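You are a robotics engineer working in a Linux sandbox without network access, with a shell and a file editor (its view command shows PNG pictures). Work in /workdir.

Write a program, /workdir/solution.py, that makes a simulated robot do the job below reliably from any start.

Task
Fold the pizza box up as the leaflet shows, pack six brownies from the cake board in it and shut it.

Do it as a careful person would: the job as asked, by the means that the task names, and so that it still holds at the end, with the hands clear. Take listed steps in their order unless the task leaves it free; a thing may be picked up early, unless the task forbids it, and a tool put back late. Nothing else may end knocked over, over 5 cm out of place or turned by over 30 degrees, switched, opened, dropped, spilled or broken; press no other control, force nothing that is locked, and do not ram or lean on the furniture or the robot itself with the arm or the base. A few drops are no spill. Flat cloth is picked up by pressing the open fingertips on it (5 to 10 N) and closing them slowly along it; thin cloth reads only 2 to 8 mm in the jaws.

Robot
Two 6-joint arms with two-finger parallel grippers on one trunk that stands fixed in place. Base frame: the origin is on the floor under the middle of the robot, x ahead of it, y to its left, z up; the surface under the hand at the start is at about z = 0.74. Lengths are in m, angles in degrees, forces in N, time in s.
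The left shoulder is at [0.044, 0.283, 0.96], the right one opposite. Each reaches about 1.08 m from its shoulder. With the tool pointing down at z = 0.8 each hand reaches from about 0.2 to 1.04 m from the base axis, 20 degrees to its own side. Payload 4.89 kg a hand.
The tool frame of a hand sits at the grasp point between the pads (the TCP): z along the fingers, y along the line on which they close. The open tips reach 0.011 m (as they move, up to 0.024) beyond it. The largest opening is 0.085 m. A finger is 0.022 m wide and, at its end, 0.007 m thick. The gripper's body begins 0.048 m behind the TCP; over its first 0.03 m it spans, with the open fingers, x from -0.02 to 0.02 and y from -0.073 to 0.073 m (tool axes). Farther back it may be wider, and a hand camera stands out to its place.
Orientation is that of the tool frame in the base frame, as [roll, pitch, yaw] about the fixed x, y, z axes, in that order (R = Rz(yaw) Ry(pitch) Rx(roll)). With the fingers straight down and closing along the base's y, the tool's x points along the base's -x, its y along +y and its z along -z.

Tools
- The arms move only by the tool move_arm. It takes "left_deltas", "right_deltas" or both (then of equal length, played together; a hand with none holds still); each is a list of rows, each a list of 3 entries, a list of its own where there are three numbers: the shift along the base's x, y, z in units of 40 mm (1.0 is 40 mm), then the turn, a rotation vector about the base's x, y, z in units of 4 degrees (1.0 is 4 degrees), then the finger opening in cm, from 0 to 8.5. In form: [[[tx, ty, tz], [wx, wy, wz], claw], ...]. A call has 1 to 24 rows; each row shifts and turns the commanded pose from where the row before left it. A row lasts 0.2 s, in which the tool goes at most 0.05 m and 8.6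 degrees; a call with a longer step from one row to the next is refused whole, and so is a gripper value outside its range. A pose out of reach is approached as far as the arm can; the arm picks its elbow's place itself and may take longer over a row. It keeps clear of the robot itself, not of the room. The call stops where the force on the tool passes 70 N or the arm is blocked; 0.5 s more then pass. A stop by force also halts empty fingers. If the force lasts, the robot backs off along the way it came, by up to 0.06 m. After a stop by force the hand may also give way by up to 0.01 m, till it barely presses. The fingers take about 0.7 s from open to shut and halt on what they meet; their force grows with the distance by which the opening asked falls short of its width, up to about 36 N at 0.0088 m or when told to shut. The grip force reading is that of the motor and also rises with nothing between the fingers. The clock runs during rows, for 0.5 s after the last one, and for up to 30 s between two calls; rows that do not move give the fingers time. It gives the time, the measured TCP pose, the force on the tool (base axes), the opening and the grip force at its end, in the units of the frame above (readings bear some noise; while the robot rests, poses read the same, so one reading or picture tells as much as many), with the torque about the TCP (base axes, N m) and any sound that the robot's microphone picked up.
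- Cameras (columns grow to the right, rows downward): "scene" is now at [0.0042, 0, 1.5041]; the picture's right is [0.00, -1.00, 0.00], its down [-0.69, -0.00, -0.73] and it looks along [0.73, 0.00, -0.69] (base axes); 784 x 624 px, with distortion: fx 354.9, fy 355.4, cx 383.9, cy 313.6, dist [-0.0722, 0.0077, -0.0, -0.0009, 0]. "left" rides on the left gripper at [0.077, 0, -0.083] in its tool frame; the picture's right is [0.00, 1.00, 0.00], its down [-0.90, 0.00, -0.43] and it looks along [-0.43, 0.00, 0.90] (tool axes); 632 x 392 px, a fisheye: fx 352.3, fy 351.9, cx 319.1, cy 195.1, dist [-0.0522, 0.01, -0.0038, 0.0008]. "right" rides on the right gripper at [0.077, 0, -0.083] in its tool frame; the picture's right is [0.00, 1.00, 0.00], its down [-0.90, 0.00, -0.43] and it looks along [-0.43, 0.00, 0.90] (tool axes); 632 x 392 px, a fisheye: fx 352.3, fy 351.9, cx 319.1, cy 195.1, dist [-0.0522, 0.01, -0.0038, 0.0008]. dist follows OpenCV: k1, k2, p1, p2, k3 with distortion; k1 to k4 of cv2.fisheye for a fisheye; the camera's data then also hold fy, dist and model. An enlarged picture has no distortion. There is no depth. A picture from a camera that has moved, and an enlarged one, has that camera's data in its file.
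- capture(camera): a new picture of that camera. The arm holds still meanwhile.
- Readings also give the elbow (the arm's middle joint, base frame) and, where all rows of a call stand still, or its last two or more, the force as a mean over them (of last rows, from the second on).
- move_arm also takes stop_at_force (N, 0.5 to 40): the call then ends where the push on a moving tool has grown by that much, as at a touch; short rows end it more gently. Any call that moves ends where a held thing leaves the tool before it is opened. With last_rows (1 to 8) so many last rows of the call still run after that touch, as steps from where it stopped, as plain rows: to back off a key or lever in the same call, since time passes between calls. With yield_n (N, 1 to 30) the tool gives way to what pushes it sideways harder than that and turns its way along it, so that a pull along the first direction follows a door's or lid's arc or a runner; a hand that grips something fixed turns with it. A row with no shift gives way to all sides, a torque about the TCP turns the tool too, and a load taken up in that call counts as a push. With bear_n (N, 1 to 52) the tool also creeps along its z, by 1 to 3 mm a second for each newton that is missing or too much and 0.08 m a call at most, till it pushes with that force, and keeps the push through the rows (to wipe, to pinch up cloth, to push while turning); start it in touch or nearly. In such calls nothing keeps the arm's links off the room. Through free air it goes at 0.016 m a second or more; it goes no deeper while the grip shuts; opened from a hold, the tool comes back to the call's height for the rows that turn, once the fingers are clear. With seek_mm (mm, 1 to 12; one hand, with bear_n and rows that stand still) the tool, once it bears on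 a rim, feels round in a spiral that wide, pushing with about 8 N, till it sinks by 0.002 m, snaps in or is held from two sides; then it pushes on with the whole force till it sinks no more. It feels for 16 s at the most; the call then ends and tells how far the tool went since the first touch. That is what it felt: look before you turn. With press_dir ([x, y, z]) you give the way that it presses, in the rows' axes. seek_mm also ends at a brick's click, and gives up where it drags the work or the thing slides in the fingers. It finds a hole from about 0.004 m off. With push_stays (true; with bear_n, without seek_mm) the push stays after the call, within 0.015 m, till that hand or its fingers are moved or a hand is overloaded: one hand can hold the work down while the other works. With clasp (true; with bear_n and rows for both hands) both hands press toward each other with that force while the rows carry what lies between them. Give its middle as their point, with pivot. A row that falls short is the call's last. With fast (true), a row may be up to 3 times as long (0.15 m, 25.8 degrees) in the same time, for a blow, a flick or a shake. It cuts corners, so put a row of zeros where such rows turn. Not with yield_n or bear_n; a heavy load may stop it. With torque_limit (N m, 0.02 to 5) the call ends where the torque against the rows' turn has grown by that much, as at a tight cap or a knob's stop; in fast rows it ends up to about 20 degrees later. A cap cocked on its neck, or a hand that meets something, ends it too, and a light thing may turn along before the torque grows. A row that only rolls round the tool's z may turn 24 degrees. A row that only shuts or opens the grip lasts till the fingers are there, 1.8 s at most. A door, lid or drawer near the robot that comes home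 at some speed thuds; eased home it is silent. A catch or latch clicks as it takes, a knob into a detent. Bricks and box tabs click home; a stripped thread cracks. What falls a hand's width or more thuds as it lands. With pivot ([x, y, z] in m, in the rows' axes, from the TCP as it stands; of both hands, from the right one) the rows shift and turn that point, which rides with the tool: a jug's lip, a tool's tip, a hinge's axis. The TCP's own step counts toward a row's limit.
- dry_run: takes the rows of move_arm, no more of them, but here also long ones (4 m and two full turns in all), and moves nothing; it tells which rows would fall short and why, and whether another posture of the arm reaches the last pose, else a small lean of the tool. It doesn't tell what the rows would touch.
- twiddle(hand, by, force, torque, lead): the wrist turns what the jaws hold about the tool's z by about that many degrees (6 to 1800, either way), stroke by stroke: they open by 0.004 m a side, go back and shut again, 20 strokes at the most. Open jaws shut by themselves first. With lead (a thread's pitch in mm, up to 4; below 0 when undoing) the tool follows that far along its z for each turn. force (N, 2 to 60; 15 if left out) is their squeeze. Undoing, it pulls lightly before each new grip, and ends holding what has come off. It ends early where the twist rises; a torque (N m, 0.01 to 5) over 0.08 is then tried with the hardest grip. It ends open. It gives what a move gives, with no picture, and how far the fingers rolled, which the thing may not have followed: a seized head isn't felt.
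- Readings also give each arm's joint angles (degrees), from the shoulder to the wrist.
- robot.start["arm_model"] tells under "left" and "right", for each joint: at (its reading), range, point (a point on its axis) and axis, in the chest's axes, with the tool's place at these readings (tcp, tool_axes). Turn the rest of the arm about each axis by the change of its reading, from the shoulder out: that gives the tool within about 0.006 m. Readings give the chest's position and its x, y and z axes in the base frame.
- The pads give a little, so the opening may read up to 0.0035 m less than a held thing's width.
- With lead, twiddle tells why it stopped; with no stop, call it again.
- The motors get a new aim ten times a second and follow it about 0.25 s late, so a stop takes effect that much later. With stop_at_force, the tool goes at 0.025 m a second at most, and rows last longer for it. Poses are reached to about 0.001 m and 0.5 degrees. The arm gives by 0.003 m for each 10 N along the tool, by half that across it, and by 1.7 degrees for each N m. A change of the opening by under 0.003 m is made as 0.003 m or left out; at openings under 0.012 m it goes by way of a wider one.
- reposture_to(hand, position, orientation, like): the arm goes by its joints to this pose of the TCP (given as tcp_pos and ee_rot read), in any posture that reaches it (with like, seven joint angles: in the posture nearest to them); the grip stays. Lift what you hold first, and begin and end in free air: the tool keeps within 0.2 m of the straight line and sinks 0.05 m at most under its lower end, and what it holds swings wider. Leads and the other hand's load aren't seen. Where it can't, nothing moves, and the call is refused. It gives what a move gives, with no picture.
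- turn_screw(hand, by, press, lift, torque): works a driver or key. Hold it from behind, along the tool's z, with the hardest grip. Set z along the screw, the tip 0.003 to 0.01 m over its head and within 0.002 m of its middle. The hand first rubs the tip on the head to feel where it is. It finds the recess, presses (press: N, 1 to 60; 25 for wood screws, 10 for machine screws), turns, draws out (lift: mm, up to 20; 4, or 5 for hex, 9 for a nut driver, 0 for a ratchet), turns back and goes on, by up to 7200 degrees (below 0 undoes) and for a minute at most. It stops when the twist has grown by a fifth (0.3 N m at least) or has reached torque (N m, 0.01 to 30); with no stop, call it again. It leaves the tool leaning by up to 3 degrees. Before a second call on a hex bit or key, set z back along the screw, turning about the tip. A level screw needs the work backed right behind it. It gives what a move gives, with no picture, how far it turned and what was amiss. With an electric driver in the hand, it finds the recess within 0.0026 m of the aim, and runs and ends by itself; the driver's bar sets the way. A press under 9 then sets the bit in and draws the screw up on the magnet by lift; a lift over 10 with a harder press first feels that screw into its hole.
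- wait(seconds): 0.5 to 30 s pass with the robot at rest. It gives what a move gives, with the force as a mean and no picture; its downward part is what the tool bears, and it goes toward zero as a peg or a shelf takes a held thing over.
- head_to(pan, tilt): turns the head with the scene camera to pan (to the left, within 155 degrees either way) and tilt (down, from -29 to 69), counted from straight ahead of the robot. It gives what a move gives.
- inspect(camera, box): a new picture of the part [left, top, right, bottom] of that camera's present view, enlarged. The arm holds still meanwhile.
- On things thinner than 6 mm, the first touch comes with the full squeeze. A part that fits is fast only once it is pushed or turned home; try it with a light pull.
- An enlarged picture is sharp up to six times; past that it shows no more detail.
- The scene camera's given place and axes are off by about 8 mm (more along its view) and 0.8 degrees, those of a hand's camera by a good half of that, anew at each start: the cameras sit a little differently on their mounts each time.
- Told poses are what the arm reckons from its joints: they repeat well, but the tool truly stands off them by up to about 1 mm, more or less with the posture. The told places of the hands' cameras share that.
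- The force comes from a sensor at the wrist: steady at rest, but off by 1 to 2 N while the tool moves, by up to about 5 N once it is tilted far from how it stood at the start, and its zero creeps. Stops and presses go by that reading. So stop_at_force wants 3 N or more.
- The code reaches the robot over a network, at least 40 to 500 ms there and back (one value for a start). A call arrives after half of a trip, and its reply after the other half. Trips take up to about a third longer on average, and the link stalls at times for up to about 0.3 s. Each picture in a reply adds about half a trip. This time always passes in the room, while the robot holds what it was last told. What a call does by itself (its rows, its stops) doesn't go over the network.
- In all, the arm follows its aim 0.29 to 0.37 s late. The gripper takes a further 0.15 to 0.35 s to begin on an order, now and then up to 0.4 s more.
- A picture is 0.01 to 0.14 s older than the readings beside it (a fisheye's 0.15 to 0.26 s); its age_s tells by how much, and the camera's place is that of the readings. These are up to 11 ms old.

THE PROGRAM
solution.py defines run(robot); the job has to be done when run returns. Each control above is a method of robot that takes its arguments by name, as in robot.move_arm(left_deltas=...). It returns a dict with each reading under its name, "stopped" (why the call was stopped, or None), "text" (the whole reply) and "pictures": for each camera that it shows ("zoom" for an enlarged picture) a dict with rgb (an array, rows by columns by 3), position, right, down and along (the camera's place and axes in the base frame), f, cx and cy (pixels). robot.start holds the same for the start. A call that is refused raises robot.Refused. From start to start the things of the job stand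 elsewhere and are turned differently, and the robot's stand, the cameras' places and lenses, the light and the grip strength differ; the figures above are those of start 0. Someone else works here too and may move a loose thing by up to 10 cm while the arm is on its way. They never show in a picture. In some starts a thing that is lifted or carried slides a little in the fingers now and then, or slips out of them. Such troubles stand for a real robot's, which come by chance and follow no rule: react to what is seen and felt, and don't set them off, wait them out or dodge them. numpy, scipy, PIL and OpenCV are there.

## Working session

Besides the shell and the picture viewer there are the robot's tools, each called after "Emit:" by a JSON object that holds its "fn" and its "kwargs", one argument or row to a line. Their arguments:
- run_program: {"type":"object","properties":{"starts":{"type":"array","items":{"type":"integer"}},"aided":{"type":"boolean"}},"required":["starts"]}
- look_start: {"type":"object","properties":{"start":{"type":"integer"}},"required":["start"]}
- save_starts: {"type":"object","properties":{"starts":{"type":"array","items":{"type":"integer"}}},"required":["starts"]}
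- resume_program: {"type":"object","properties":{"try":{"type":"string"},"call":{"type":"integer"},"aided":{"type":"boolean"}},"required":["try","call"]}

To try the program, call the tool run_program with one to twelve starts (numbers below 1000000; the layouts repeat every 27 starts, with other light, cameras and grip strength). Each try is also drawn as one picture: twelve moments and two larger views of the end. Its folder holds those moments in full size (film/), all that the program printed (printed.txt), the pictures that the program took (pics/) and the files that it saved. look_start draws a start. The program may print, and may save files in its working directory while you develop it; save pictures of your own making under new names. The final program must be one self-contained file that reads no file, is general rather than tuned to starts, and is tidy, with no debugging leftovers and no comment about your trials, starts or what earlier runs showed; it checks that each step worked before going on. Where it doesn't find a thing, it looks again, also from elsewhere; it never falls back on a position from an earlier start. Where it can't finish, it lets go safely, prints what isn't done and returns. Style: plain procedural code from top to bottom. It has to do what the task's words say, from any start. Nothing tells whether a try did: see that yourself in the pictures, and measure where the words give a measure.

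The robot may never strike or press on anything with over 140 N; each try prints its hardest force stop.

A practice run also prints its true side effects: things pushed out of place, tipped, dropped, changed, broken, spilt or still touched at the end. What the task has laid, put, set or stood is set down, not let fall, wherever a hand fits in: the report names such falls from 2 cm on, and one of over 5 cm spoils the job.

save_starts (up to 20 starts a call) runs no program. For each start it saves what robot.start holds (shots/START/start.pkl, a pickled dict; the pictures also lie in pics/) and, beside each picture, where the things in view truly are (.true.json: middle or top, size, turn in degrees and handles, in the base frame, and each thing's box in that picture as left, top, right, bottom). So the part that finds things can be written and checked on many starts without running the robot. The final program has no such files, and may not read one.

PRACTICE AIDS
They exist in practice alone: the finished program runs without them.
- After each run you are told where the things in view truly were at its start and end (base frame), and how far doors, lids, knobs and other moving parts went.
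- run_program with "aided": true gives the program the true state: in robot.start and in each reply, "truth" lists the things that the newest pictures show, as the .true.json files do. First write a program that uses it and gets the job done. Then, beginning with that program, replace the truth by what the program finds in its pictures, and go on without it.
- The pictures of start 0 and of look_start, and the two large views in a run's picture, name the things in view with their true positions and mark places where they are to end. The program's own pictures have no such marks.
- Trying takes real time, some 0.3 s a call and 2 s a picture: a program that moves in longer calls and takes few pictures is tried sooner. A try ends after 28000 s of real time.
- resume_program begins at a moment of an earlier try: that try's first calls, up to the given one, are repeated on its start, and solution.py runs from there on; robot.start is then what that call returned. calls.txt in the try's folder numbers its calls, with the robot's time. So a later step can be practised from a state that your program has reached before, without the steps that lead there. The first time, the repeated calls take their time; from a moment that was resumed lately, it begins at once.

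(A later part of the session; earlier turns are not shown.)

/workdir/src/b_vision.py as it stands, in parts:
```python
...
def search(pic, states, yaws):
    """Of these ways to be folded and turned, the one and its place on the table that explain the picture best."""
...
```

Emit:
{"fn": "run_program", "kwargs": {
  "starts": [1,3,8,14,16,17,18,19],
  "aided": true
}}

```text
start 1: the program ran to its end; ended at 884 s after 480 calls; force stops 0; side effects: none; picture: runs/055_start1/film.png
truly, at the start (base frame, m): pizza box middle [0.798, 0.13, 0.741], turned 15.0 degrees; brownie middle [0.637, -0.247, 0.76], turned -101.0 degrees; pizza box inside top [0.798, 0.131, 0.742], turned 15.0 degrees; brownie middle [0.729, -0.184, 0.76], turned -100.0 degrees; brownie middle [0.794, -0.274, 0.76], turned -100.0 degrees; brownie middle [0.716, -0.261, 0.76], turned -100.0 degrees; brownie middle [0.807, -0.197, 0.76], turned -96.0 degrees; brownie middle [0.65, -0.17, 0.76], turned -96.0 degrees; cake board middle [0.722, -0.222, 0.745], turned -100.0 degrees; pizza box left side middle [0.679, 0.098, 0.741], turned to 0.0 degrees (shut 90.0, open 0.0); pizza box left back ear middle [0.651, 0.206, 0.741], turned to 0.0 degrees (shut 90.0, open 0.0); folded teal t-shirt middle [0.735, -0.449, 0.771], turned -89.0 degrees; folded teal t-shirt middle [0.745, -0.445, 0.75], turned -91.0 degrees; pizza box left front ear middle [0.709, -0.01, 0.741], turned to -0.0 degrees (shut 90.0, open 0.0); pizza box left lid wing middle [0.631, 0.316, 0.741], turned to 0.0 degrees (shut 90.0, open 0.0); pizza box back wall middle [0.769, 0.238, 0.741], turned to -0.0 degrees (shut 90.0, open 0.0)
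truly, at the end (base frame, m): pizza box middle [0.701, -0.016, 0.741], turned -1.0 degrees; pizza box inside top [0.701, -0.015, 0.742], turned -1.0 degrees; brownie middle [0.735, -0.061, 0.752], turned -91.0 degrees; folded teal t-shirt middle [0.735, -0.449, 0.771], turned -89.0 degrees; folded teal t-shirt middle [0.745, -0.445, 0.75], turned -91.0 degrees; cake board middle [0.724, -0.222, 0.745], turned -100.0 degrees
truly, parts that move: pizza box left side turns from 90 (shut) to 0 (open) degrees: 0 at the start, 0 to 161.8 on the way, 89.3 at the end; pizza box left back ear turns from 90 (shut) to 0 (open) degrees: 0 at the start, -76.8 to 171.8 on the way, 90 at the end; pizza box left front ear turns from 90 (shut) to 0 (open) degrees: -0 at the start, -76.5 to 158.1 on the way, 89.6 at the end; pizza box left lid wing turns from 90 (shut) to 0 (open) degrees: 0 at the start, 0 to 109.9 on the way, 88 at the end; pizza box back wall turns from 90 (shut) to 0 (open) degrees: -0 at the start, -1.3 to 90.5 on the way, 90.2 at the end; pizza box lid flap turns from 90 (shut) to 0 (open) degrees: 0 at the start, -0.3 to 124.8 on the way, 88.2 at the end; pizza box lid turns from 90 (shut) to 0 (open) degrees: 0 at the start, -0.1 to 92.1 on the way, 92.1 at the end; pizza box front wall turns from 90 (shut) to 0 (open) degrees: -0 at the start, -1.2 to 90.6 on the way, 89.5 at the end
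The box is folded, packed with six brownies and shut.

start 3: the program ran to its end; ended at 939 s after 472 calls; force stops 0; side effects: none; picture: runs/055_start3/film.png
truly, at the start (base frame, m): pizza box middle [0.75, 0.19, 0.741], turned 8.0 degrees; brownie middle [0.688, -0.129, 0.76], turned -95.0 degrees; pizza box inside top [0.749, 0.191, 0.742], turned 8.0 degrees; brownie middle [0.768, -0.135, 0.76], turned -94.0 degrees; brownie middle [0.614, -0.046, 0.76], turned -90.0 degrees; brownie middle [0.774, -0.057, 0.76], turned -91.0 degrees; brownie middle [0.694, -0.052, 0.76], turned -94.0 degrees; brownie middle [0.609, -0.124, 0.76], turned -96.0 degrees; folded teal t-shirt middle [0.735, -0.3, 0.771], turned -89.0 degrees; folded teal t-shirt middle [0.745, -0.296, 0.75], turned -91.0 degrees; cake board middle [0.691, -0.09, 0.745], turned -94.0 degrees; pizza box back wall middle [0.734, 0.301, 0.741], turned to -0.0 degrees (shut 90.0, open 0.0); pizza box left back ear middle [0.613, 0.283, 0.741], turned to 0.0 degrees (shut 90.0, open 0.0); pizza box lid middle [0.718, 0.407, 0.741], turned to 0.0 degrees (shut 90.0, open 0.0); pizza box left lid wing middle [0.606, 0.394, 0.741], turned to 0.0 degrees (shut 90.0, open 0.0); pizza box left side middle [0.628, 0.172, 0.741], turned to 0.0 degrees (shut 90.0, open 0.0)
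truly, at the end (base frame, m): pizza box middle [0.701, 0.104, 0.741], turned 0.0 degrees; brownie middle [0.733, 0.158, 0.752], turned -90.0 degrees; pizza box inside top [0.701, 0.105, 0.742], turned 0.0 degrees; brownie middle [0.667, 0.157, 0.752], turned -89.0 degrees; brownie middle [0.733, 0.109, 0.752], turned -88.0 degrees; brownie middle [0.667, 0.109, 0.752], turned -89.0 degrees; brownie middle [0.733, 0.061, 0.752], turned -89.0 degrees; brownie middle [0.667, 0.061, 0.752], turned -90.0 degrees; folded teal t-shirt middle [0.735, -0.3, 0.771], turned -89.0 degrees; folded teal t-shirt middle [0.745, -0.296, 0.75], turned -91.0 degrees
truly, parts that move: pizza box back wall turns from 90 (shut) to 0 (open) degrees: -0 at the start, -0.7 to 90.5 on the way, 90.4 at the end; pizza box left back ear turns from 90 (shut) to 0 (open) degrees: 0 at the start, -78.1 to 172 on the way, 91.4 at the end; pizza box lid turns from 90 (shut) to 0 (open) degrees: 0 at the start, 0 to 91.8 on the way, 91.8 at the end; pizza box left lid wing turns from 90 (shut) to 0 (open) degrees: 0 at the start, 0 to 109.6 on the way, 88 at the end; pizza box left side turns from 90 (shut) to 0 (open) degrees: 0 at the start, 0 to 162 on the way, 89.3 at the end; pizza box lid flap turns from 90 (shut) to 0 (open) degrees: 0 at the start, 0 to 124.9 on the way, 88.5 at the end; pizza box right lid wing turns from 90 (shut) to 0 (open) degrees: 0 at the start, 0 to 109.6 on the way, 88 at the end; pizza box front wall turns from 90 (shut) to 0 (open) degrees: -0 at the start, -2.1 to 90.6 on the way, 89.5 at the end
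The box is folded, packed with six brownies and shut.

start 8: the program ran to its end; ended at 865 s after 448 calls; force stops 0; side effects: none; picture: runs/055_start8/film.png
truly, at the start (base frame, m): pizza box middle [0.667, 0.219, 0.741], turned -3.0 degrees; brownie middle [0.642, -0.136, 0.76], turned -90.0 degrees; pizza box inside top [0.667, 0.22, 0.742], turned -3.0 degrees; brownie middle [0.639, -0.058, 0.76], turned -85.0 degrees; brownie middle [0.799, -0.053, 0.76], turned -85.0 degrees; brownie middle [0.722, -0.134, 0.76], turned -89.0 degrees; brownie middle [0.802, -0.131, 0.76], turned -88.0 degrees; brownie middle [0.719, -0.056, 0.76], turned -88.0 degrees; pizza box back wall middle [0.672, 0.331, 0.741], turned to -0.0 degrees (shut 90.0, open 0.0); pizza box right side middle [0.79, 0.213, 0.741], turned to 0.0 degrees (shut 90.0, open 0.0); pizza box right back ear middle [0.794, 0.325, 0.741], turned to 0.0 degrees (shut 90.0, open 0.0); pizza box front wall middle [0.662, 0.107, 0.741], turned to -0.0 degrees (shut 90.0, open 0.0); pizza box left side middle [0.545, 0.224, 0.741], turned to -0.0 degrees (shut 90.0, open 0.0); pizza box left back ear middle [0.55, 0.335, 0.741], turned to 0.0 degrees (shut 90.0, open 0.0); pizza box right front ear middle [0.785, 0.101, 0.741], turned to -0.0 degrees (shut 90.0, open 0.0); pizza box wall top middle [0.661, 0.078, 0.741], turned to -0.0 degrees (shut 90.0, open 0.0)
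truly, at the end (base frame, m): pizza box middle [0.703, 0.094, 0.741], turned 0.0 degrees; brownie middle [0.736, 0.146, 0.752], turned -89.0 degrees; pizza box inside top [0.703, 0.095, 0.742], turned 0.0 degrees; brownie middle [0.67, 0.147, 0.752], turned -91.0 degrees; brownie middle [0.736, 0.098, 0.752], turned -91.0 degrees; brownie middle [0.669, 0.098, 0.752], turned -90.0 degrees; brownie middle [0.735, 0.051, 0.752], turned -90.0 degrees; brownie middle [0.67, 0.051, 0.752], turned -90.0 degrees; folded teal t-shirt middle [0.735, -0.3, 0.771], turned -89.0 degrees; folded teal t-shirt middle [0.745, -0.296, 0.75], turned -91.0 degrees
truly, parts that move: pizza box back wall turns from 90 (shut) to 0 (open) degrees: -0 at the start, -0.7 to 90.5 on the way, 90.5 at the end; pizza box right side turns from 90 (shut) to 0 (open) degrees: 0 at the start, 0 to 160.6 on the way, 89.3 at the end; pizza box right back ear turns from 90 (shut) to 0 (open) degrees: 0 at the start, -71.7 to 172 on the way, 90.7 at the end; pizza box front wall turns from 90 (shut) to 0 (open) degrees: -0 at the start, -4.4 to 90.6 on the way, 89.5 at the end; pizza box left side turns from 90 (shut) to 0 (open) degrees: -0 at the start, -0 to 160.9 on the way, 89.3 at the end; pizza box left back ear turns from 90 (shut) to 0 (open) degrees: 0 at the start, -73.5 to 172 on the way, 91 at the end; pizza box right front ear turns from 90 (shut) to 0 (open) degrees: -0 at the start, -71.7 to 158 on the way, 89.6 at the end; pizza box wall top turns from 90 (shut) to 0 (open) degrees: -0 at the start, -0.1 to 91.1 on the way, 86.1 at the end
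The box is folded, packed with six brownies and shut.

start 14: the program ran to its end; ended at 981 s after 483 calls; force stops 0; side effects: none; picture: runs/055_start14/film.png
truly, at the start (base frame, m): pizza box middle [0.772, 0.221, 0.741], turned 9.0 degrees; brownie middle [0.764, -0.07, 0.76], turned -89.0 degrees; pizza box inside top [0.772, 0.222, 0.742], turned 9.0 degrees; brownie middle [0.684, -0.072, 0.76], turned -85.0 degrees; brownie middle [0.686, -0.15, 0.76], turned -90.0 degrees; brownie middle [0.766, -0.148, 0.76], turned -89.0 degrees; brownie middle [0.846, -0.146, 0.76], turned -89.0 degrees; brownie middle [0.844, -0.068, 0.76], turned -85.0 degrees; folded teal t-shirt middle [0.735, -0.35, 0.771], turned -89.0 degrees; folded teal t-shirt middle [0.745, -0.346, 0.75], turned -91.0 degrees; pizza box left side middle [0.651, 0.202, 0.741], turned to 0.0 degrees (shut 90.0, open 0.0); pizza box left back ear middle [0.634, 0.312, 0.741], turned to 0.0 degrees (shut 90.0, open 0.0); cake board middle [0.765, -0.109, 0.745], turned -89.0 degrees; pizza box left front ear middle [0.668, 0.091, 0.741], turned to -0.0 degrees (shut 90.0, open 0.0); pizza box left lid wing middle [0.626, 0.424, 0.741], turned to 0.0 degrees (shut 90.0, open 0.0); pizza box back wall middle [0.755, 0.331, 0.741], turned to -0.0 degrees (shut 90.0, open 0.0)
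truly, at the end (base frame, m): pizza box middle [0.7, 0.081, 0.741], turned 0.0 degrees; brownie middle [0.734, 0.135, 0.752], turned -90.0 degrees; pizza box inside top [0.7, 0.082, 0.742], turned 0.0 degrees; brownie middle [0.668, 0.133, 0.752], turned -90.0 degrees; brownie middle [0.733, 0.084, 0.752], turned -90.0 degrees; brownie middle [0.668, 0.086, 0.752], turned -90.0 degrees; brownie middle [0.735, 0.037, 0.752], turned -90.0 degrees; brownie middle [0.669, 0.038, 0.752], turned -90.0 degrees; folded teal t-shirt middle [0.735, -0.35, 0.771], turned -89.0 degrees; folded teal t-shirt middle [0.745, -0.346, 0.75], turned -91.0 degrees
truly, parts that move: pizza box left side turns from 90 (shut) to 0 (open) degrees: 0 at the start, 0 to 162.2 on the way, 90.9 at the end; pizza box left back ear turns from 90 (shut) to 0 (open) degrees: 0 at the start, -78.9 to 172 on the way, 92.1 at the end; pizza box left front ear turns from 90 (shut) to 0 (open) degrees: -0 at the start, -76.8 to 158.3 on the way, 89.6 at the end; pizza box left lid wing turns from 90 (shut) to 0 (open) degrees: 0 at the start, 0 to 109.5 on the way, 88.2 at the end; pizza box back wall turns from 90 (shut) to 0 (open) degrees: -0 at the start, -0.4 to 90.6 on the way, 90.2 at the end; pizza box lid flap turns from 90 (shut) to 0 (open) degrees: 0 at the start, -1.5 to 123.3 on the way, 88.2 at the end; pizza box lid turns from 90 (shut) to 0 (open) degrees: 0 at the start, -0.2 to 92 on the way, 92 at the end; pizza box right lid wing turns from 90 (shut) to 0 (open) degrees: 0 at the start, 0 to 110 on the way, 88.1 at the end
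The box is folded, packed with six brownies and shut.

start 16: the program ran to its end; ended at 871 s after 478 calls; force stops 0; side effects: none; picture: runs/055_start16/film.png
truly, at the start (base frame, m): pizza box middle [0.794, 0.219, 0.741], turned -14.0 degrees; brownie middle [0.806, -0.036, 0.76], turned -98.0 degrees; pizza box inside top [0.795, 0.22, 0.742], turned -14.0 degrees; brownie middle [0.795, -0.114, 0.76], turned -98.0 degrees; brownie middle [0.885, -0.047, 0.76], turned -94.0 degrees; brownie middle [0.716, -0.103, 0.76], turned -99.0 degrees; brownie middle [0.875, -0.124, 0.76], turned -98.0 degrees; brownie middle [0.727, -0.026, 0.76], turned -94.0 degrees; pizza box left side middle [0.675, 0.247, 0.741], turned to -0.0 degrees (shut 90.0, open 0.0); pizza box left front ear middle [0.649, 0.138, 0.741], turned to -0.0 degrees (shut 90.0, open 0.0); folded teal t-shirt middle [0.835, -0.3, 0.771], turned -89.0 degrees; cake board middle [0.801, -0.075, 0.745], turned -98.0 degrees; folded teal t-shirt middle [0.845, -0.296, 0.75], turned -91.0 degrees; pizza box left back ear middle [0.701, 0.355, 0.741], turned to 0.0 degrees (shut 90.0, open 0.0); pizza box front wall middle [0.768, 0.11, 0.741], turned to -0.0 degrees (shut 90.0, open 0.0); pizza box inner wall middle [0.755, 0.053, 0.741], turned to -0.0 degrees (shut 90.0, open 0.0)
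truly, at the end (base frame, m): pizza box middle [0.757, 0.124, 0.741], turned 0.0 degrees; pizza box inside top [0.757, 0.125, 0.742], turned 0.0 degrees; brownie middle [0.793, 0.13, 0.752], turned -90.0 degrees; brownie middle [0.793, 0.082, 0.752], turned -90.0 degrees; folded teal t-shirt middle [0.835, -0.3, 0.771], turned -89.0 degrees
truly, parts that move: pizza box left side turns from 90 (shut) to 0 (open) degrees: -0 at the start, -1.9 to 161.4 on the way, 89.4 at the end; pizza box left front ear turns from 90 (shut) to 0 (open) degrees: -0 at the start, -74.8 to 156.2 on the way, 89.6 at the end; pizza box left back ear turns from 90 (shut) to 0 (open) degrees: 0 at the start, -74.8 to 170.4 on the way, 90 at the end; pizza box front wall turns from 90 (shut) to 0 (open) degrees: -0 at the start, -3 to 90.6 on the way, 89.5 at the end; pizza box inner wall turns from 90 (shut) to 0 (open) degrees: -0 at the start, -0 to 116.2 on the way, 93.4 at the end; pizza box left lid wing turns from 90 (shut) to 0 (open) degrees: 0 at the start, -0.1 to 109.8 on the way, 88 at the end; pizza box lid turns from 90 (shut) to 0 (open) degrees: 0 at the start, -0.4 to 92.2 on the way, 92.2 at the end; pizza box lid flap turns from 90 (shut) to 0 (open) degrees: 0 at the start, 0 to 124.8 on the way, 88.1 at the end
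The box is folded, packed with six brownies and shut.

start 17: the program ran to its end; ended at 895 s after 504 calls; force stops 0; side effects: none; picture: runs/055_start17/film.png
truly, at the start (base frame, m): pizza box middle [0.728, 0.15, 0.741], turned -46.0 degrees; brownie middle [0.673, -0.199, 0.76], turned -93.0 degrees; pizza box inside top [0.729, 0.151, 0.742], turned -46.0 degrees; brownie middle [0.676, -0.121, 0.76], turned -88.0 degrees; brownie middle [0.756, -0.124, 0.76], turned -92.0 degrees; brownie middle [0.836, -0.126, 0.76], turned -88.0 degrees; brownie middle [0.833, -0.204, 0.76], turned -92.0 degrees; brownie middle [0.753, -0.202, 0.76], turned -92.0 degrees; pizza box left front ear middle [0.563, 0.16, 0.741], turned to -0.0 degrees (shut 90.0, open 0.0); pizza box wall top middle [0.627, 0.052, 0.741], turned to -0.0 degrees (shut 90.0, open 0.0); pizza box inner wall middle [0.607, 0.032, 0.741], turned to 0.0 degrees (shut 90.0, open 0.0); pizza box front wall middle [0.648, 0.072, 0.741], turned to -0.0 degrees (shut 90.0, open 0.0); folded teal t-shirt middle [0.735, -0.4, 0.771], turned -89.0 degrees; pizza box left side middle [0.642, 0.238, 0.741], turned to 0.0 degrees (shut 90.0, open 0.0); folded teal t-shirt middle [0.745, -0.396, 0.75], turned -91.0 degrees; pizza box right front ear middle [0.734, -0.015, 0.741], turned to -0.0 degrees (shut 90.0, open 0.0)
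truly, at the end (base frame, m): pizza box middle [0.7, 0.032, 0.741], turned -1.0 degrees; pizza box inside top [0.7, 0.033, 0.742], turned -1.0 degrees; brownie middle [0.733, -0.013, 0.752], turned -91.0 degrees; folded teal t-shirt middle [0.735, -0.4, 0.771], turned -89.0 degrees; folded teal t-shirt middle [0.745, -0.396, 0.75], turned -91.0 degrees
truly, parts that move: pizza box left front ear turns from 90 (shut) to 0 (open) degrees: -0 at the start, -75.5 to 158.1 on the way, 89.6 at the end; pizza box wall top turns from 90 (shut) to 0 (open) degrees: -0 at the start, -0.1 to 91.1 on the way, 85.1 at the end; pizza box inner wall turns from 90 (shut) to 0 (open) degrees: 0 at the start, 0 to 118.6 on the way, 94.1 at the end; pizza box front wall turns from 90 (shut) to 0 (open) degrees: -0 at the start, -2.2 to 90.6 on the way, 89.5 at the end; pizza box left side turns from 90 (shut) to 0 (open) degrees: 0 at the start, 0 to 161.4 on the way, 89.4 at the end; pizza box right front ear turns from 90 (shut) to 0 (open) degrees: -0 at the start, -69.1 to 158 on the way, 89.6 at the end; pizza box left back ear turns from 90 (shut) to 0 (open) degrees: 0 at the start, -75.5 to 172 on the way, 90.3 at the end; pizza box left lid wing turns from 90 (shut) to 0 (open) degrees: 0 at the start, 0 to 109.4 on the way, 88 at the end
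The box is folded, packed with six brownies and shut.

start 18: the program ran to its end; ended at 881 s after 490 calls; force stops 0; side effects: none; picture: runs/055_start18/film.png
truly, at the start (base frame, m): pizza box middle [0.729, 0.154, 0.741], turned -11.0 degrees; brownie middle [0.675, -0.082, 0.76], turned -89.0 degrees; pizza box inside top [0.729, 0.156, 0.742], turned -11.0 degrees; brownie middle [0.831, -0.168, 0.76], turned -93.0 degrees; brownie middle [0.751, -0.164, 0.76], turned -94.0 degrees; brownie middle [0.671, -0.16, 0.76], turned -95.0 degrees; brownie middle [0.835, -0.091, 0.76], turned -90.0 degrees; brownie middle [0.755, -0.086, 0.76], turned -93.0 degrees; pizza box left side middle [0.608, 0.177, 0.741], turned to 0.0 degrees (shut 90.0, open 0.0); pizza box left back ear middle [0.629, 0.286, 0.741], turned to 0.0 degrees (shut 90.0, open 0.0); pizza box back wall middle [0.75, 0.264, 0.741], turned to -0.0 degrees (shut 90.0, open 0.0); pizza box left front ear middle [0.588, 0.067, 0.741], turned to -0.0 degrees (shut 90.0, open 0.0); pizza box front wall middle [0.708, 0.044, 0.741], turned to -0.0 degrees (shut 90.0, open 0.0); pizza box wall top middle [0.703, 0.015, 0.741], turned to -0.0 degrees (shut 90.0, open 0.0); pizza box inner wall middle [0.698, -0.013, 0.741], turned to -0.0 degrees (shut 90.0, open 0.0); pizza box right side middle [0.849, 0.131, 0.741], turned to 0.0 degrees (shut 90.0, open 0.0)
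truly, at the end (base frame, m): pizza box middle [0.703, 0.062, 0.741], turned -2.0 degrees; brownie middle [0.739, 0.114, 0.752], turned -92.0 degrees; pizza box inside top [0.703, 0.063, 0.742], turned -2.0 degrees; brownie middle [0.739, 0.066, 0.752], turned -91.0 degrees; brownie middle [0.672, 0.068, 0.752], turned -92.0 degrees; brownie middle [0.737, 0.017, 0.752], turned -92.0 degrees; brownie middle [0.672, 0.02, 0.752], turned -91.0 degrees; folded teal t-shirt middle [0.735, -0.35, 0.771], turned -89.0 degrees; folded teal t-shirt middle [0.745, -0.346, 0.75], turned -91.0 degrees
truly, parts that move: pizza box left side turns from 90 (shut) to 0 (open) degrees: 0 at the start, 0 to 162.1 on the way, 89.2 at the end; pizza box left back ear turns from 90 (shut) to 0 (open) degrees: 0 at the start, -78 to 172 on the way, 90 at the end; pizza box back wall turns from 90 (shut) to 0 (open) degrees: -0 at the start, -0.3 to 90.5 on the way, 90.4 at the end; pizza box left front ear turns from 90 (shut) to 0 (open) degrees: -0 at the start, -76.3 to 156.3 on the way, 89.6 at the end; pizza box front wall turns from 90 (shut) to 0 (open) degrees: -0 at the start, -0.9 to 90.6 on the way, 89.5 at the end; pizza box wall top turns from 90 (shut) to 0 (open) degrees: -0 at the start, -0.1 to 89.8 on the way, 83.9 at the end; pizza box inner wall turns from 90 (shut) to 0 (open) degrees: -0 at the start, -0 to 117.5 on the way, 95.2 at the end; pizza box right side turns from 90 (shut) to 0 (open) degrees: 0 at the start, 0 to 159.3 on the way, 89.4 at the end
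The box is folded, packed with six brownies and shut.

start 19: the program ran to its end; ended at 863 s after 508 calls; force stops 0; side effects: none; picture: runs/055_start19/film.png
truly, at the start (base frame, m): pizza box middle [0.793, 0.179, 0.741], turned 5.0 degrees; brownie middle [0.808, -0.125, 0.76], turned -80.0 degrees; pizza box inside top [0.793, 0.181, 0.742], turned 5.0 degrees; brownie middle [0.737, -0.211, 0.76], turned -85.0 degrees; brownie middle [0.649, -0.142, 0.76], turned -80.0 degrees; brownie middle [0.729, -0.133, 0.76], turned -84.0 degrees; brownie middle [0.657, -0.219, 0.76], turned -86.0 degrees; brownie middle [0.816, -0.202, 0.76], turned -84.0 degrees; pizza box left side middle [0.671, 0.168, 0.741], turned to 0.0 degrees (shut 90.0, open 0.0); pizza box left back ear middle [0.661, 0.279, 0.741], turned to 0.0 degrees (shut 90.0, open 0.0); pizza box left front ear middle [0.681, 0.057, 0.741], turned to -0.0 degrees (shut 90.0, open 0.0); pizza box left lid wing middle [0.661, 0.391, 0.741], turned to 0.0 degrees (shut 90.0, open 0.0); folded teal t-shirt middle [0.735, -0.399, 0.771], turned -89.0 degrees; pizza box back wall middle [0.783, 0.291, 0.741], turned to -0.0 degrees (shut 90.0, open 0.0); folded teal t-shirt middle [0.745, -0.395, 0.75], turned -91.0 degrees; pizza box front wall middle [0.803, 0.068, 0.741], turned to -0.0 degrees (shut 90.0, open 0.0)
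truly, at the end (base frame, m): pizza box middle [0.703, 0.023, 0.741], turned -1.0 degrees; brownie middle [0.738, 0.074, 0.752], turned -91.0 degrees; pizza box inside top [0.703, 0.024, 0.742], turned -1.0 degrees; brownie middle [0.736, 0.026, 0.752], turned -91.0 degrees; brownie middle [0.736, -0.02, 0.752], turned -91.0 degrees; brownie middle [0.669, -0.019, 0.752], turned -91.0 degrees; folded teal t-shirt middle [0.735, -0.399, 0.771], turned -89.0 degrees; folded teal t-shirt middle [0.745, -0.395, 0.75], turned -91.0 degrees
truly, parts that move: pizza box left side turns from 90 (shut) to 0 (open) degrees: 0 at the start, 0 to 161.9 on the way, 90.2 at the end; pizza box left back ear turns from 90 (shut) to 0 (open) degrees: 0 at the start, -77.2 to 172 on the way, 90.2 at the end; pizza box left front ear turns from 90 (shut) to 0 (open) degrees: -0 at the start, -76.6 to 157.7 on the way, 89.6 at the end; pizza box left lid wing turns from 90 (shut) to 0 (open) degrees: 0 at the start, 0 to 109.1 on the way, 88.1 at the end; pizza box back wall turns from 90 (shut) to 0 (open) degrees: -0 at the start, -0.4 to 90.5 on the way, 90.4 at the end; pizza box front wall turns from 90 (shut) to 0 (open) degrees: -0 at the start, -1.7 to 90.6 on the way, 89.5 at the end; pizza box lid flap turns from 90 (shut) to 0 (open) degrees: 0 at the start, -1 to 124.5 on the way, 88.5 at the end; pizza box lid turns from 90 (shut) to 0 (open) degrees: 0 at the start, -0.6 to 91.8 on the way, 91.8 at the end
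solution.py:400: RuntimeWarning: Mean of empty slice.
  on_table = bare[around].mean() > 0.4 and (bare + cake)[near].mean() > 0.7 and bare[near].mean() > 0.2
  ret = ret.dtype.type(ret / rcount)
The box is folded, packed with six brownies and shut.
```

```bash
cd /workdir && W=200 ./g 055 '^FAIL|NOMATCH|Error|^END'
```

```text
== runs/055_start1
END bw=90 fw=90 iw=95 lbe=90 lfe=90 llw=88 ls=89 l=92 lf=88 rbe=91 rfe=90 rlw=88 rs=89 wt=84 [([34, 52, 12], 0), ([-32, 52, 12], 0), ([35, 3, 12], 0), ([-33, 5, 12], 0), ([34, -45, 12], 0), ([-33, -45
== runs/055_start14
END bw=90 fw=90 iw=94 lbe=92 lfe=90 llw=88 ls=91 l=92 lf=88 rbe=95 rfe=90 rlw=88 rs=90 wt=86 [([33, 54, 12], 0), ([-33, 52, 12], 0), ([32, 3, 12], 0), ([-33, 5, 12], 0), ([34, -44, 12], 0), ([-32, -43
== runs/055_start16
 LOOK 32 fold_side:793/hover NOMATCH box(37.5 -0.1 0.2) q0 | true 
 LOOK 33 fold_side:793/hover NOMATCH box(37.5 -0.1 0.2) q0 | true 
FAIL 4 fold_side (-1,) 0 call 33 the box is not to be seen | box(37.5 -0.1 0.2)
END bw=90 fw=90 iw=93 lbe=90 lfe=90 llw=88 ls=89 l=92 lf=88 rbe=91 rfe=90 rlw=88 rs=89 wt=86 [([35, 54, 12], 0), ([-31, 51, 12], 0), ([35, 6, 12], 0), ([-31, 5, 12], 0), ([36, -42, 12], 0), ([-31, -42
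== runs/055_start17
 LOOK 28 place_blank:764/slide_blank NOMATCH box(-15.9 -9.3 -19.3) q0 | true 
 LOOK 503 shut_lid:1307/look NOMATCH box(0.8 2.0 -0.7) q0 lid=88 q0 lid=88 | true 
END bw=90 fw=90 iw=94 lbe=90 lfe=90 llw=88 ls=89 l=92 lf=88 rbe=90 rfe=90 rlw=88 rs=89 wt=85 [([32, 51, 12], 0), ([-34, 54, 12], 0), ([33, 4, 12], 0), ([-33, 3, 12], 0), ([34, -45, 12], 0), ([-32, -44
== runs/055_start18
FAIL 22 pack_brownie ((0.033, 0.006, -0.006),) 0 call 349 no brownie is between the fingers | iw=95 wt=84 box(-0.9 2.3 -0.1)
END bw=90 fw=90 iw=95 lbe=90 lfe=90 llw=88 ls=89 l=92 lf=88 rbe=90 rfe=90 rlw=88 rs=89 wt=84 [([33, 56, 12], 0), ([-33, 55, 12], 0), ([35, 8, 12], 0), ([-32, 8, 12], 0), ([34, -41, 12], 0), ([-31, -40
== runs/055_start19
END bw=90 fw=90 iw=93 lbe=90 lfe=90 llw=88 ls=90 l=92 lf=88 rbe=90 rfe=90 rlw=88 rs=89 wt=86 [([35, 54, 12], 0), ([-34, 56, 12], 0), ([34, 6, 12], 0), ([-33, 6, 12], 0), ([35, -40, 12], 0), ([-32, -41
== runs/055_start3
END bw=90 fw=90 iw=96 lbe=91 lfe=90 llw=88 ls=89 l=92 lf=88 rbe=92 rfe=90 rlw=88 rs=89 wt=83 [([33, 57, 12], 0), ([-33, 56, 12], 0), ([33, 8, 12], 0), ([-33, 8, 12], 0), ([33, -40, 12], 0), ([-33, -40
== runs/055_start8
END bw=90 fw=90 iw=93 lbe=91 lfe=90 llw=88 ls=89 l=92 lf=88 rbe=91 rfe=90 rlw=88 rs=89 wt=86 [([33, 56, 12], 0), ([-33, 56, 12], 0), ([33, 8, 12], 0), ([-34, 7, 12], 0), ([32, -39, 12], 0), ([-33, -40
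```

```bash
cd /workdir; grep -nE '^STEP [0-4] |^FAIL| m (2[0-9]|3[0-9]|4[0-9]) |LOOK (2[0-9]|3[0-9]|4[0-9]) ' runs/055_start16/log.txt | sed -E 's/ +/ /g; s/\[ /[/g' | cut -c1-190 | head -44; echo; grep -nE ' (m|BR|LOOK) 3(3[5-9]|4[0-9]|5[0-9]) |^FAIL|HOLD pack_brownie.*\[0\.[0-3]' runs/055_start18/log.txt | sed -E 's/ +/ /g; s/\[ /[/g' | cut -c1-210
```

```text
6:STEP 0 find_blank () call 16 t24 (0.795 0.219 -13.4) box(-1.2 0.1 -0.6) 
9:STEP 1 find_board () call 18 t24 (0.795 0.219 -13.4) box(-1.2 0.1 -0.6) 
10:STEP 2 free_blank () call 19 t24 (0.795 0.219 -13.4) box(-1.2 0.1 -0.6) 
11: m 20 place_blank:764/slide_blank l[-78. 110.1 79.7] F[-0.4 -0.7 0.9] w85.1 box(-1.2 0.1 -0.6)
12: LOOK 21 place_blank:764/slide_blank ok box(-1.3 -0.1 -0.6) q308 | true 
13: m 22 place_blank:764/slide_blank l[-80.4 112.9 79.6] F[0.1 0.2 -0.2] w85.1 box(-1.3 -0.1 -0.6)
14: m 23 place_blank:764/slide_blank l[-80.4 112.8 40. ] F[0.2 -0.8 0. ] w85.1 box(-1.3 -0.1 -0.6)
15: m 24 place_blank:764/slide_blank l[-80.1 112.4 13.5] F[0.3 -0.3 1.1] w85.1 STOP 16 (left hand): the force on the tool changed by as muc box(-1.3 -0.1 -0.6)
16: m 25 place_blank:764/slide_blank l[-80. 112.5 13.3] F[-2.1 -0.7 8.8] w85.7 box(-1.3 -0.1 -0.6)
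17: m 26 place_blank:764/slide_blank l[-79.4 113.2 10.5] F[0.4 -1.2 2.9] w85.1 box(24.6 -2.1 -2.5 tilt8)
18: m 27 place_blank:764/slide_blank l[-80.4 113.2 138.7] F[0.2 -0.5 -0.1] w85.1 box(25.5 -2.2 -2.5)
19: LOOK 28 place_blank:764/slide_blank ok box(30.1 -0.5 -0.5) q60 | true 
20:STEP 3 place_blank () call 28 t43 (0.703 0.240 3.5) box(30.1 -0.5 -0.5) 
21: m 29 fold_side:793/hover l[-170.7 35.2 99.4] F[-0.2 0.4 0.5] w0.0 r[9.5 -49. 100.4] F[-2.1 0.3 0. ] w0.0 box(30.1 -0.5 -0.5)
22: LOOK 30 fold_side:793/hover ok box(37.5 -0.1 0.2) q57 | true 
23: m 31 fold_side:793/hover l[-170.5 35. 99.4] F[0.3 -0.7 0.2] w0.0 r[9.3 -49.1 100.5] F[-2.1 0.9 0.1] w0.0 box(37.5 -0.1 0.2)
24: LOOK 32 fold_side:793/hover NOMATCH box(37.5 -0.1 0.2) q0 | true 
25: LOOK 33 fold_side:793/hover NOMATCH box(37.5 -0.1 0.2) q0 | true 
26:FAIL 4 fold_side (-1,) 0 call 33 the box is not to be seen | box(37.5 -0.1 0.2)
27: m 34 clear_hands:1327/rise l[-170.4 35.6 219.8] F[-0.4 -0.5 0.2] w0.0 box(37.5 -0.1 0.2)
28: m 35 clear_hands:1327/rise r[9.6 -50. 220.1] F[-1.3 1.3 0. ] w0.0 box(37.5 -0.1 0.2)
29: m 36 clear_hands:1330/park l[-129.6 318.2 309.3] F[0.2 -0.1 -0.6] w0.0 r[-180.5 -731.4 310.3] F[0. 0.4 -0.7] w0.0 box(37.5 -0.1 0.2)
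30: LOOK 37 recover:1335/look_round ok box(-1.2 -0.9 -0.4) q275 | true 
31: LOOK 38 recover:1335/look_round ok box(-0.9 -0.5 -0.4) q283 | true 
32: m 39 recover:1342/slide_blank l[-78.7 112.2 79. ] F[-0.2 0. 0.6] w85.1 box(-0.9 -0.5 -0.4)
33: LOOK 40 recover:1342/slide_blank ok box(-0.8 -0.4 -0.4) q222 | true 
34: m 41 recover:1342/slide_blank l[-78.7 112.7 79. ] F[-0.2 0.2 0.3] w85.1 box(-0.8 -0.4 -0.4)
35: m 42 recover:1342/slide_blank l[-79.2 112.8 39.2] F[0.5 -0.4 0.7] w85.1 box(-0.8 -0.4 -0.4)
36: m 43 recover:1342/slide_blank l[-78.7 112.7 13.5] F[-0.7 -0.1 1.3] w85.1 STOP 15 (left hand): the force on the tool changed by as muc box(-0.8 -0.4 -0.4)
37: m 44 recover:1342/slide_blank l[-78.7 112.7 13.3] F[-2.5 0.1 7.7] w85.7 box(-0.8 -0.4 -0.4)
38: m 45 recover:1342/slide_blank l[-80.5 111.2 10.9] F[1.1 -1. 2.6] w85.1 box(8.6 -0.2 1.1 tilt8)
39: m 46 recover:1342/slide_blank l[-80.6 111.2 140.2] F[-1. 0.4 -0.9] w85.1 box(9.6 -0.3 1.1)
40: LOOK 47 recover:1342/slide_blank ok box(-1.0 0.2 0.3) q228 | true 
41: m 48 fold_side:793/hover l[-170.8 35.7 99.1] F[-0.4 0.3 -0.1] w0.0 r[10.8 -50.4 100.7] F[-1.9 0.4 0.2] w0.0 box(-1.0 0.2 0.3)
42: LOOK 49 fold_side:793/hover ok box(-0.9 0.2 0.3) q156 | true 
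69:STEP 4 fold_side (-1,) call 75 t127 (0.724 0.241 2.5) box(-2.7 -0.8 -0.5) lbe=-36 lfe=-36 ls=84

328: BR 335 pack_brownie:1222/survey 0.19 [([-25, -146, 10], -1), ([50, -150, 10], -7), ([49, -228, 10], -3), ([-30, -224, 10], -5)]
330: m 336 pack_brownie:1199/survey r[-42.7 -460.5 219.8] F[0.1 0.3 0. ] w64.0 llw=54 lf=63 wt=84 box(-0.8 2.2 -0.1)
331: LOOK 337 pack_brownie:1199/survey ok box(-0.9 2.3 -0.1) q301 back=15 lid=-0 q300 back=14 lid=1 | true llw=54 lf=63 wt=84
332: BR 338 pack_brownie:1199/survey 0.14 [([-32, 52, 2], -1), ([34, 53, 2], 1)]
333: BR 339 pack_brownie:1199/survey 0.19 [([-25, -146, 10], -1), ([50, -150, 10], -7), ([49, -228, 10], -3), ([-30, -224, 10], -5)]
334: m 340 pack_brownie:1205/pick_up r[49. -156.7 135.1] F[0.5 -0.5 -0.7] w64.0 iw=95 wt=84 box(-0.9 2.3 -0.1)
335: BR 341 pack_brownie:1205/pick_up 0.15 [([-25, -146, 10], -1), ([54, -150, 10], -3), ([50, -229, 10], -5), ([-29, -225, 10], -7)]
336: m 342 pack_brownie:1205/pick_up r[52.8 -156.1 65.5] F[0.8 -0.4 -0.2] w64.0 iw=95 wt=84 box(-0.9 2.3 -0.1)
337: m 343 pack_brownie:1205/pick_up r[53. -155.7 35.3] F[0.8 -0.5 -0.1] w64.0 iw=95 wt=84 box(-0.9 2.3 -0.1)
338: m 344 pack_brownie:1205/pick_up r[53.1 -155.7 35.2] F[0.7 -0.5 -0.1] w49.1 iw=95 wt=84 box(-0.9 2.3 -0.1)
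339: m 345 pack_brownie:1205/pick_up r[53.2 -155.8 36. ] F[0.3 -0.8 2.6] w35.6 iw=95 wt=84 box(-0.9 2.3 -0.1)
340: HOLD pack_brownie:1205/pick_up [0.2, 0.0, 0.5, 0.1] 0.0356
341:FAIL 22 pack_brownie ((0.033, 0.006, -0.006),) 0 call 349 no brownie is between the fingers | iw=95 wt=84 box(-0.9 2.3 -0.1)
342: m 350 clear_hands:1325/jaws r[53.2 -155.9 35.6] F[1. -0. -0.4] w50.5 iw=95 wt=84 box(-0.9 2.3 -0.1)
343: m 351 clear_hands:1327/rise r[52.7 -156.1 219.5] F[0.8 -0.4 -0.2] w50.5 iw=95 wt=84 box(-0.9 2.3 -0.1)
344: m 352 clear_hands:1330/park l[-149.2 486.9 309.6] F[0.2 -0.3 -0.1] w30.0 r[-152.5 -563. 309.7] F[0.5 -0.2 0.1] w50.5 llw=54 lf=63 box(-0.9 2.3 -0.1)
345: LOOK 353 recover:1335/look_round ok box(-1.0 2.3 -0.1) q296 back=15 lid=-0 | true llw=54 lf=63
346: LOOK 354 recover:1335/look_round ok box(-0.9 2.3 -0.1) q304 back=15 lid=-0 q303 back=14 lid=1 | true llw=54 lf=63
347: m 355 pack_brownie:1199/survey r[-40.8 -459.7 218.7] F[0.2 0.1 -0.3] w64.5 llw=54 lf=63 wt=84 box(-0.9 2.3 -0.1)
348: LOOK 356 pack_brownie:1199/survey ok box(-0.9 2.3 -0.1) q303 back=15 lid=-0 q302 back=14 lid=1 | true llw=54 lf=63 wt=84
349: BR 357 pack_brownie:1199/survey 0.14 [([-32, 52, 2], -1), ([34, 53, 2], 1)]
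350: BR 358 pack_brownie:1199/survey 0.19 [([-25, -146, 10], -1), ([53, -150, 10], -3), ([49, -228, 10], -3), ([-30, -224, 10], -5)]
351: m 359 pack_brownie:1205/pick_up r[53.7 -156.2 134.8] F[0.6 -0.3 -0.3] w64.5 iw=95 wt=84 box(-0.9 2.3 -0.1)
```

```bash
cd /workdir && sed -n 352,366p runs/055_start18/log.txt | sed -E 's/ +/ /g; s/\[ /[/g' | cut -c1-170; echo; grep -h 'HOLD' runs/05[235]_*/log.txt | sed -E 's/.*\] //' | sort | uniq -c | sort -k2 | awk '{printf "%s:%s ",$2,$1}'; echo; grep -nE '^ *34[3-9]' runs/055_start18/calls.txt | cut -c1-260; ls runs/055_start18/pics | grep -E '^3[3-6]' | tr '\n' ' '
```

```text
 BR 360 pack_brownie:1205/pick_up 0.15 [([-25, -146, 10], -1), ([54, -150, 10], -3), ([50, -229, 10], -5), ([-29, -225, 10], -7)]
 m 361 pack_brownie:1205/pick_up r[54.7 -154.8 64.6] F[0.4 -0.7 -0.3] w64.5 iw=95 wt=84 box(-0.9 2.3 -0.1)
 m 362 pack_brownie:1205/pick_up r[54.4 -154.9 34.4] F[0.5 -0.4 0.4] w64.5 iw=95 wt=84 box(-0.9 2.3 -0.1)
 m 363 pack_brownie:1205/pick_up r[54.4 -154.9 34.5] F[0.6 -0.3 0.3] w49.1 iw=95 wt=84 box(-0.9 2.3 -0.1)
 m 364 pack_brownie:1205/pick_up r[54.4 -154.9 34.7] F[0.6 -0.4 0.8] w42.1 iw=95 wt=84 box(-0.9 2.3 -0.1)
 HOLD pack_brownie:1205/pick_up [1.2, 1.0, 1.4, 0.4] 0.0421
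 m 369 pack_brownie:1207/carry r[54.6 -154.9 88.3] F[0.4 0.5 -1.1] w41.6 iw=95 wt=84 box(-0.9 2.3 -0.1)
 m 370 pack_brownie:1208/carry r[34.5 -10.4 88.3] F[0.4 -0.6 -0.7] w41.6 iw=95 wt=84 box(-0.9 2.3 -0.1)
 LOOK 371 pack_brownie:1209/look ok box(-0.9 2.3 -0.1) q291 back=15 lid=-0 q288 back=14 lid=1 | true iw=95 wt=84
 m 372 pack_brownie:1211/carry r[34.6 -10.7 88.3] F[0.4 -0.5 -0.7] w41.6 iw=95 wt=84 box(-0.9 2.3 -0.1)
 m 373 pack_brownie:1212/carry r[34.5 -10.5 32.1] F[0.3 -0.2 0.2] w41.6 bw=14 iw=95 wt=84 box(-0.9 2.3 -0.1)
 m 374 pack_brownie:1220/carry r[34. 1. 28.6] F[0.7 -0.2 -0.4] w41.6 bw=14 iw=95 wt=84 box(-0.9 2.3 -0.1)
 m 375 pack_brownie:1221/set_down r[33.9 1.4 27.2] F[0.8 -0.7 0.4] w41.6 STOP 1 (right hand): the force on the tool changed by as muc bw=14 iw=95 wt=84 box(-0.9 2.3 -0.1)
 m 376 pack_brownie:1221/set_down r[33.9 1.4 27.2] F[0.8 -0.7 0.1] w49.7 bw=14 iw=95 wt=84 box(-0.9 2.3 -0.1)
 m 377 pack_brownie:1222/survey r[33.9 1.5 140.5] F[0.4 -0.3 -0.2] w49.7 iw=95 wt=84 box(-0.9 2.3 -0.1)

0.0356:1 0.0361:1 0.0367:1 0.0392:3 0.0399:1 0.0403:4 0.0405:4 0.0407:2 0.0408:5 0.0409:4 0.041:4 0.0411:1 0.0412:9 0.0413:3 0.0415:2 0.0416:9 0.0417:1 0.0418:1 0.0419:4 0.042:32 0.0421:11 0.0422:2 0.0423:4 0.0424:4 0.0425:6 0.0428:1 0.0432:2 0.0445:3 0.05:1 
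343:343 641.0 s move_arm
344:344 642.4 s move_arm
345:345 643.8 s move_arm
346:346 645.0 s wait
347:347 646.1 s wait
348:348 647.3 s wait
349:349 648.4 s wait
340_zoom.json 340_zoom.png 348_zoom.json 348_zoom.png 349_zoom.json 349_zoom.png 350_zoom.json 350_zoom.png 352_zoom.json 352_zoom.png 353_zoom.json 353_zoom.png 355_zoom.json 355_zoom.png 357_zoom.json 357_zoom.png 
```

```bash
cd /workdir && grep -nE -B3 -A3 'HOLD.* 0\.03(6|9)[0-9]$' runs/05[235]_*/log.txt | sed -E 's/ +/ /g; s/\[ /[/g; s/runs.//; s/.log.txt//; s/ box\(.*//; s/pack_brownie:[0-9]+//' | cut -c1-170
```

```text
052_start11-321- m 321 /pick_up r[229.3 -235.9 34.5] F[0.4 -0.6 -0.9] w64.0 iw=94 wt=85
052_start11-322- m 322 /pick_up r[229.3 -235.9 34.4] F[0.5 -0.8 -1. ] w49.3 iw=94 wt=85
052_start11-323- m 323 /pick_up r[229.2 -236.1 35.2] F[0.6 -0.7 0.9] w36.1 iw=94 wt=85
052_start11:324: HOLD /pick_up [0.6, 10.3, 1.4, 1.2] 0.0361
052_start11-325- m 328 /carry r[229.2 -236. 44.4] F[0.7 -0.2 -1.8] w42.0 STOP 1 (right hand): the held thing left the tool; the comma iw=94 wt=85
052_start11-326- HOLD /carry [0.7, 1.3, 1.0, 1.7] 0.042
052_start11-327- m 333 /carry r[229.9 -235.8 89.9] F[0.9 -0.4 -2.3] w42.0 iw=94 wt=85
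--
053_start7-303- m 299 /pick_up r[82.3 -152. 36.6] F[0. 0. 0.2] w63.6 iw=93 wt=86
053_start7-304- m 300 /pick_up r[82.3 -152. 36.6] F[-0.2 0.1 0.4] w48.7 iw=93 wt=86
053_start7-305- m 301 /pick_up r[82.4 -152. 37. ] F[-0.1 -0.1 1.6] w39.9 iw=93 wt=86
053_start7:306: HOLD /pick_up [2.6, 2.1, 2.5, 2.0] 0.0399
053_start7-307- m 306 /carry r[82.6 -152. 91.4] F[-0.8 -0.9 -0.6] w39.9 iw=93 wt=86
053_start7-308- m 307 /carry r[34.4 39.9 90.9] F[1.1 -0.7 -0.7] w39.9 bw=11 iw=93 wt=86
053_start7-309- LOOK 308 /look ok
--
053_start9-300- m 296 /pick_up r[100.3 -149.1 36.1] F[0.8 0.5 -0.2] w63.7 iw=94 rbe=94 wt=85
053_start9-301- m 297 /pick_up r[100.3 -149.2 36. ] F[0.6 0.3 -0.1] w49.0 iw=94 rbe=94 wt=85
053_start9-302- m 298 /pick_up r[100.4 -149.2 36.5] F[0.7 0.4 0.3] w39.2 iw=94 rbe=94 wt=85
053_start9:303: HOLD /pick_up [2.9, 3.4, 3.4, 3.1] 0.0392
053_start9-304- m 303 /carry r[99.9 -149.4 90.9] F[0.6 0.5 -1. ] w39.2 iw=94 rbe=94 wt=85
053_start9-305- m 304 /carry r[34.2 41.1 90.6] F[0.8 0.4 -0.9] w39.2 bw=14 iw=94 rbe=94 wt=85
053_start9-306- LOOK 305 /look ok
--
055_start1-337- m 337 /pick_up r[30.5 -171.1 33.6] F[-0. 0.5 -0.9] w64.0 iw=95 wt=84
055_start1-338- m 338 /pick_up r[30.4 -171.1 33.6] F[0.1 0.5 -0.6] w49.2 iw=95 wt=84
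055_start1-339- m 339 /pick_up r[30.9 -171.6 34.8] F[0.4 0. 3.8] w39.2 iw=95 wt=84
055_start1:340: HOLD /pick_up [4.2, 4.2, 3.7, 3.8] 0.0392
055_start1-341- m 344 /carry r[30.1 -171.6 87.6] F[-0. 0.4 -1.9] w38.8 iw=95 wt=84
055_start1-342- m 345 /carry r[34.7 -11. 87. ] F[0.5 0.3 -1.1] w38.8 iw=95 wt=84
055_start1-343- LOOK 346 /look ok
--
055_start18-283- m 279 /pick_up r[134.2 -159.4 35.6] F[0.6 0.3 -0.9] w64.0 iw=95 wt=84
055_start18-284- m 280 /pick_up r[134.1 -159.4 35.6] F[0.2 0.1 -0.7] w48.9 iw=95 wt=84
055_start18-285- m 281 /pick_up r[134.3 -159.4 36.7] F[0.3 0.3 1.2] w36.7 iw=95 wt=84
055_start18:286: HOLD /pick_up [0.8, 0.9, 0.9, 0.7] 0.0367
055_start18-287- m 286 /carry r[134. -159.5 46.7] F[0.2 -0. -1. ] w42.1 STOP 1 (right hand): the held thing left the tool; the comma iw=95 wt=84
055_start18-288- HOLD /carry [0.8, 0.5, 0.7, 1.3] 0.0421
055_start18-289- m 291 /carry r[133.2 -160.5 89.4] F[0.3 -0.8 -1.1] w41.6 iw=95 wt=84
--
055_start18-404- m 416 /pick_up r[-23.7 -146.1 33.2] F[0.3 -0.1 0.3] w64.0 iw=95 wt=84
055_start18-405- m 417 /pick_up r[-23.7 -146.1 33.3] F[0.3 -0.1 0. ] w49.1 iw=95 wt=84
055_start18-406- m 418 /pick_up r[-23.6 -146. 33.5] F[0.2 -0. 0.3] w39.2 iw=95 wt=84
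055_start18:407: HOLD /pick_up [1.2, 0.0, 2.7, 0.8] 0.0392
055_start18-408- m 423 /carry r[-24.1 -146.4 87.6] F[0.2 -0.1 -1.1] w42.1 iw=95 wt=84
055_start18-409- m 424 /carry r[33.5 -46.6 87.3] F[-0.1 -0.7 -0.8] w42.1 iw=95 wt=84
055_start18-410- LOOK 425 /look ok
```

```bash
cd /workdir && cat > dev/moved.py <<'E'
"""moved.py RUN...: jumps of loose brownies between looks, jumps of the box between log lines"""
import re,sys,glob,ast,numpy as np
for run in sys.argv[1:]:
  for d in sorted(glob.glob('/workdir/runs/%s_*'%run)):
    last=None; out=[]; pb=None
    for l in open(d+'/log.txt'):
        m=re.match(r'\s*BR (\d+) (pack\S+) (\S+) (\[.*\])',l)
        if m and float(m[3])>=.15:
            now=[np.array(p[:2]) for p,y in ast.literal_eval(m[4]) if p[1]<-100]
            if last is not None and len(last):
                for p in now:
                    e=min(np.linalg.norm(p-q) for q in last)
                    if e>7: out.append('br@%s %s %.0f'%(m[1],p,e))
            if float(m[3])>=.19: last=now
        m=re.search(r'^\s*(m|LOOK) (\d+) (\S+).*box\((\S+) (\S+) ([^ )]+)',l)
        if m:
            b=np.array([float(m[4]),float(m[5])])
            if pb is not None and np.linalg.norm(b)>9 and np.linalg.norm(b-pb)>9 and 'slide' not in m[3] and 'find_blank' not in m[3] and 'bring' not in m[3]: out.append('box@%s %s %s'%(m[2],m[3],b))
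            pb=b
    print(d.split('/')[-1],out[:8])
E
python3 dev/moved.py 052 053 055 | cut -c1-330
```

```text
052_start11 []
052_start2 []
052_start5 ['br@323 [  31 -148] 12', 'br@377 [ -58 -110] 38']
053_start12 []
053_start13 []
053_start15 ['box@28 free_blank:728 [10.   2.8]', 'box@61 free_blank:728 [10.2  3.7]']
053_start4 ['br@300 [  66 -158] 10', 'br@300 [ -13 -149] 10']
053_start7 []
053_start9 ['br@321 [  29 -146] 12']
055_start1 []
055_start14 []
055_start16 []
055_start17 []
055_start18 []
055_start19 []
055_start3 []
055_start8 ['br@291 [  28 -150] 10']
```

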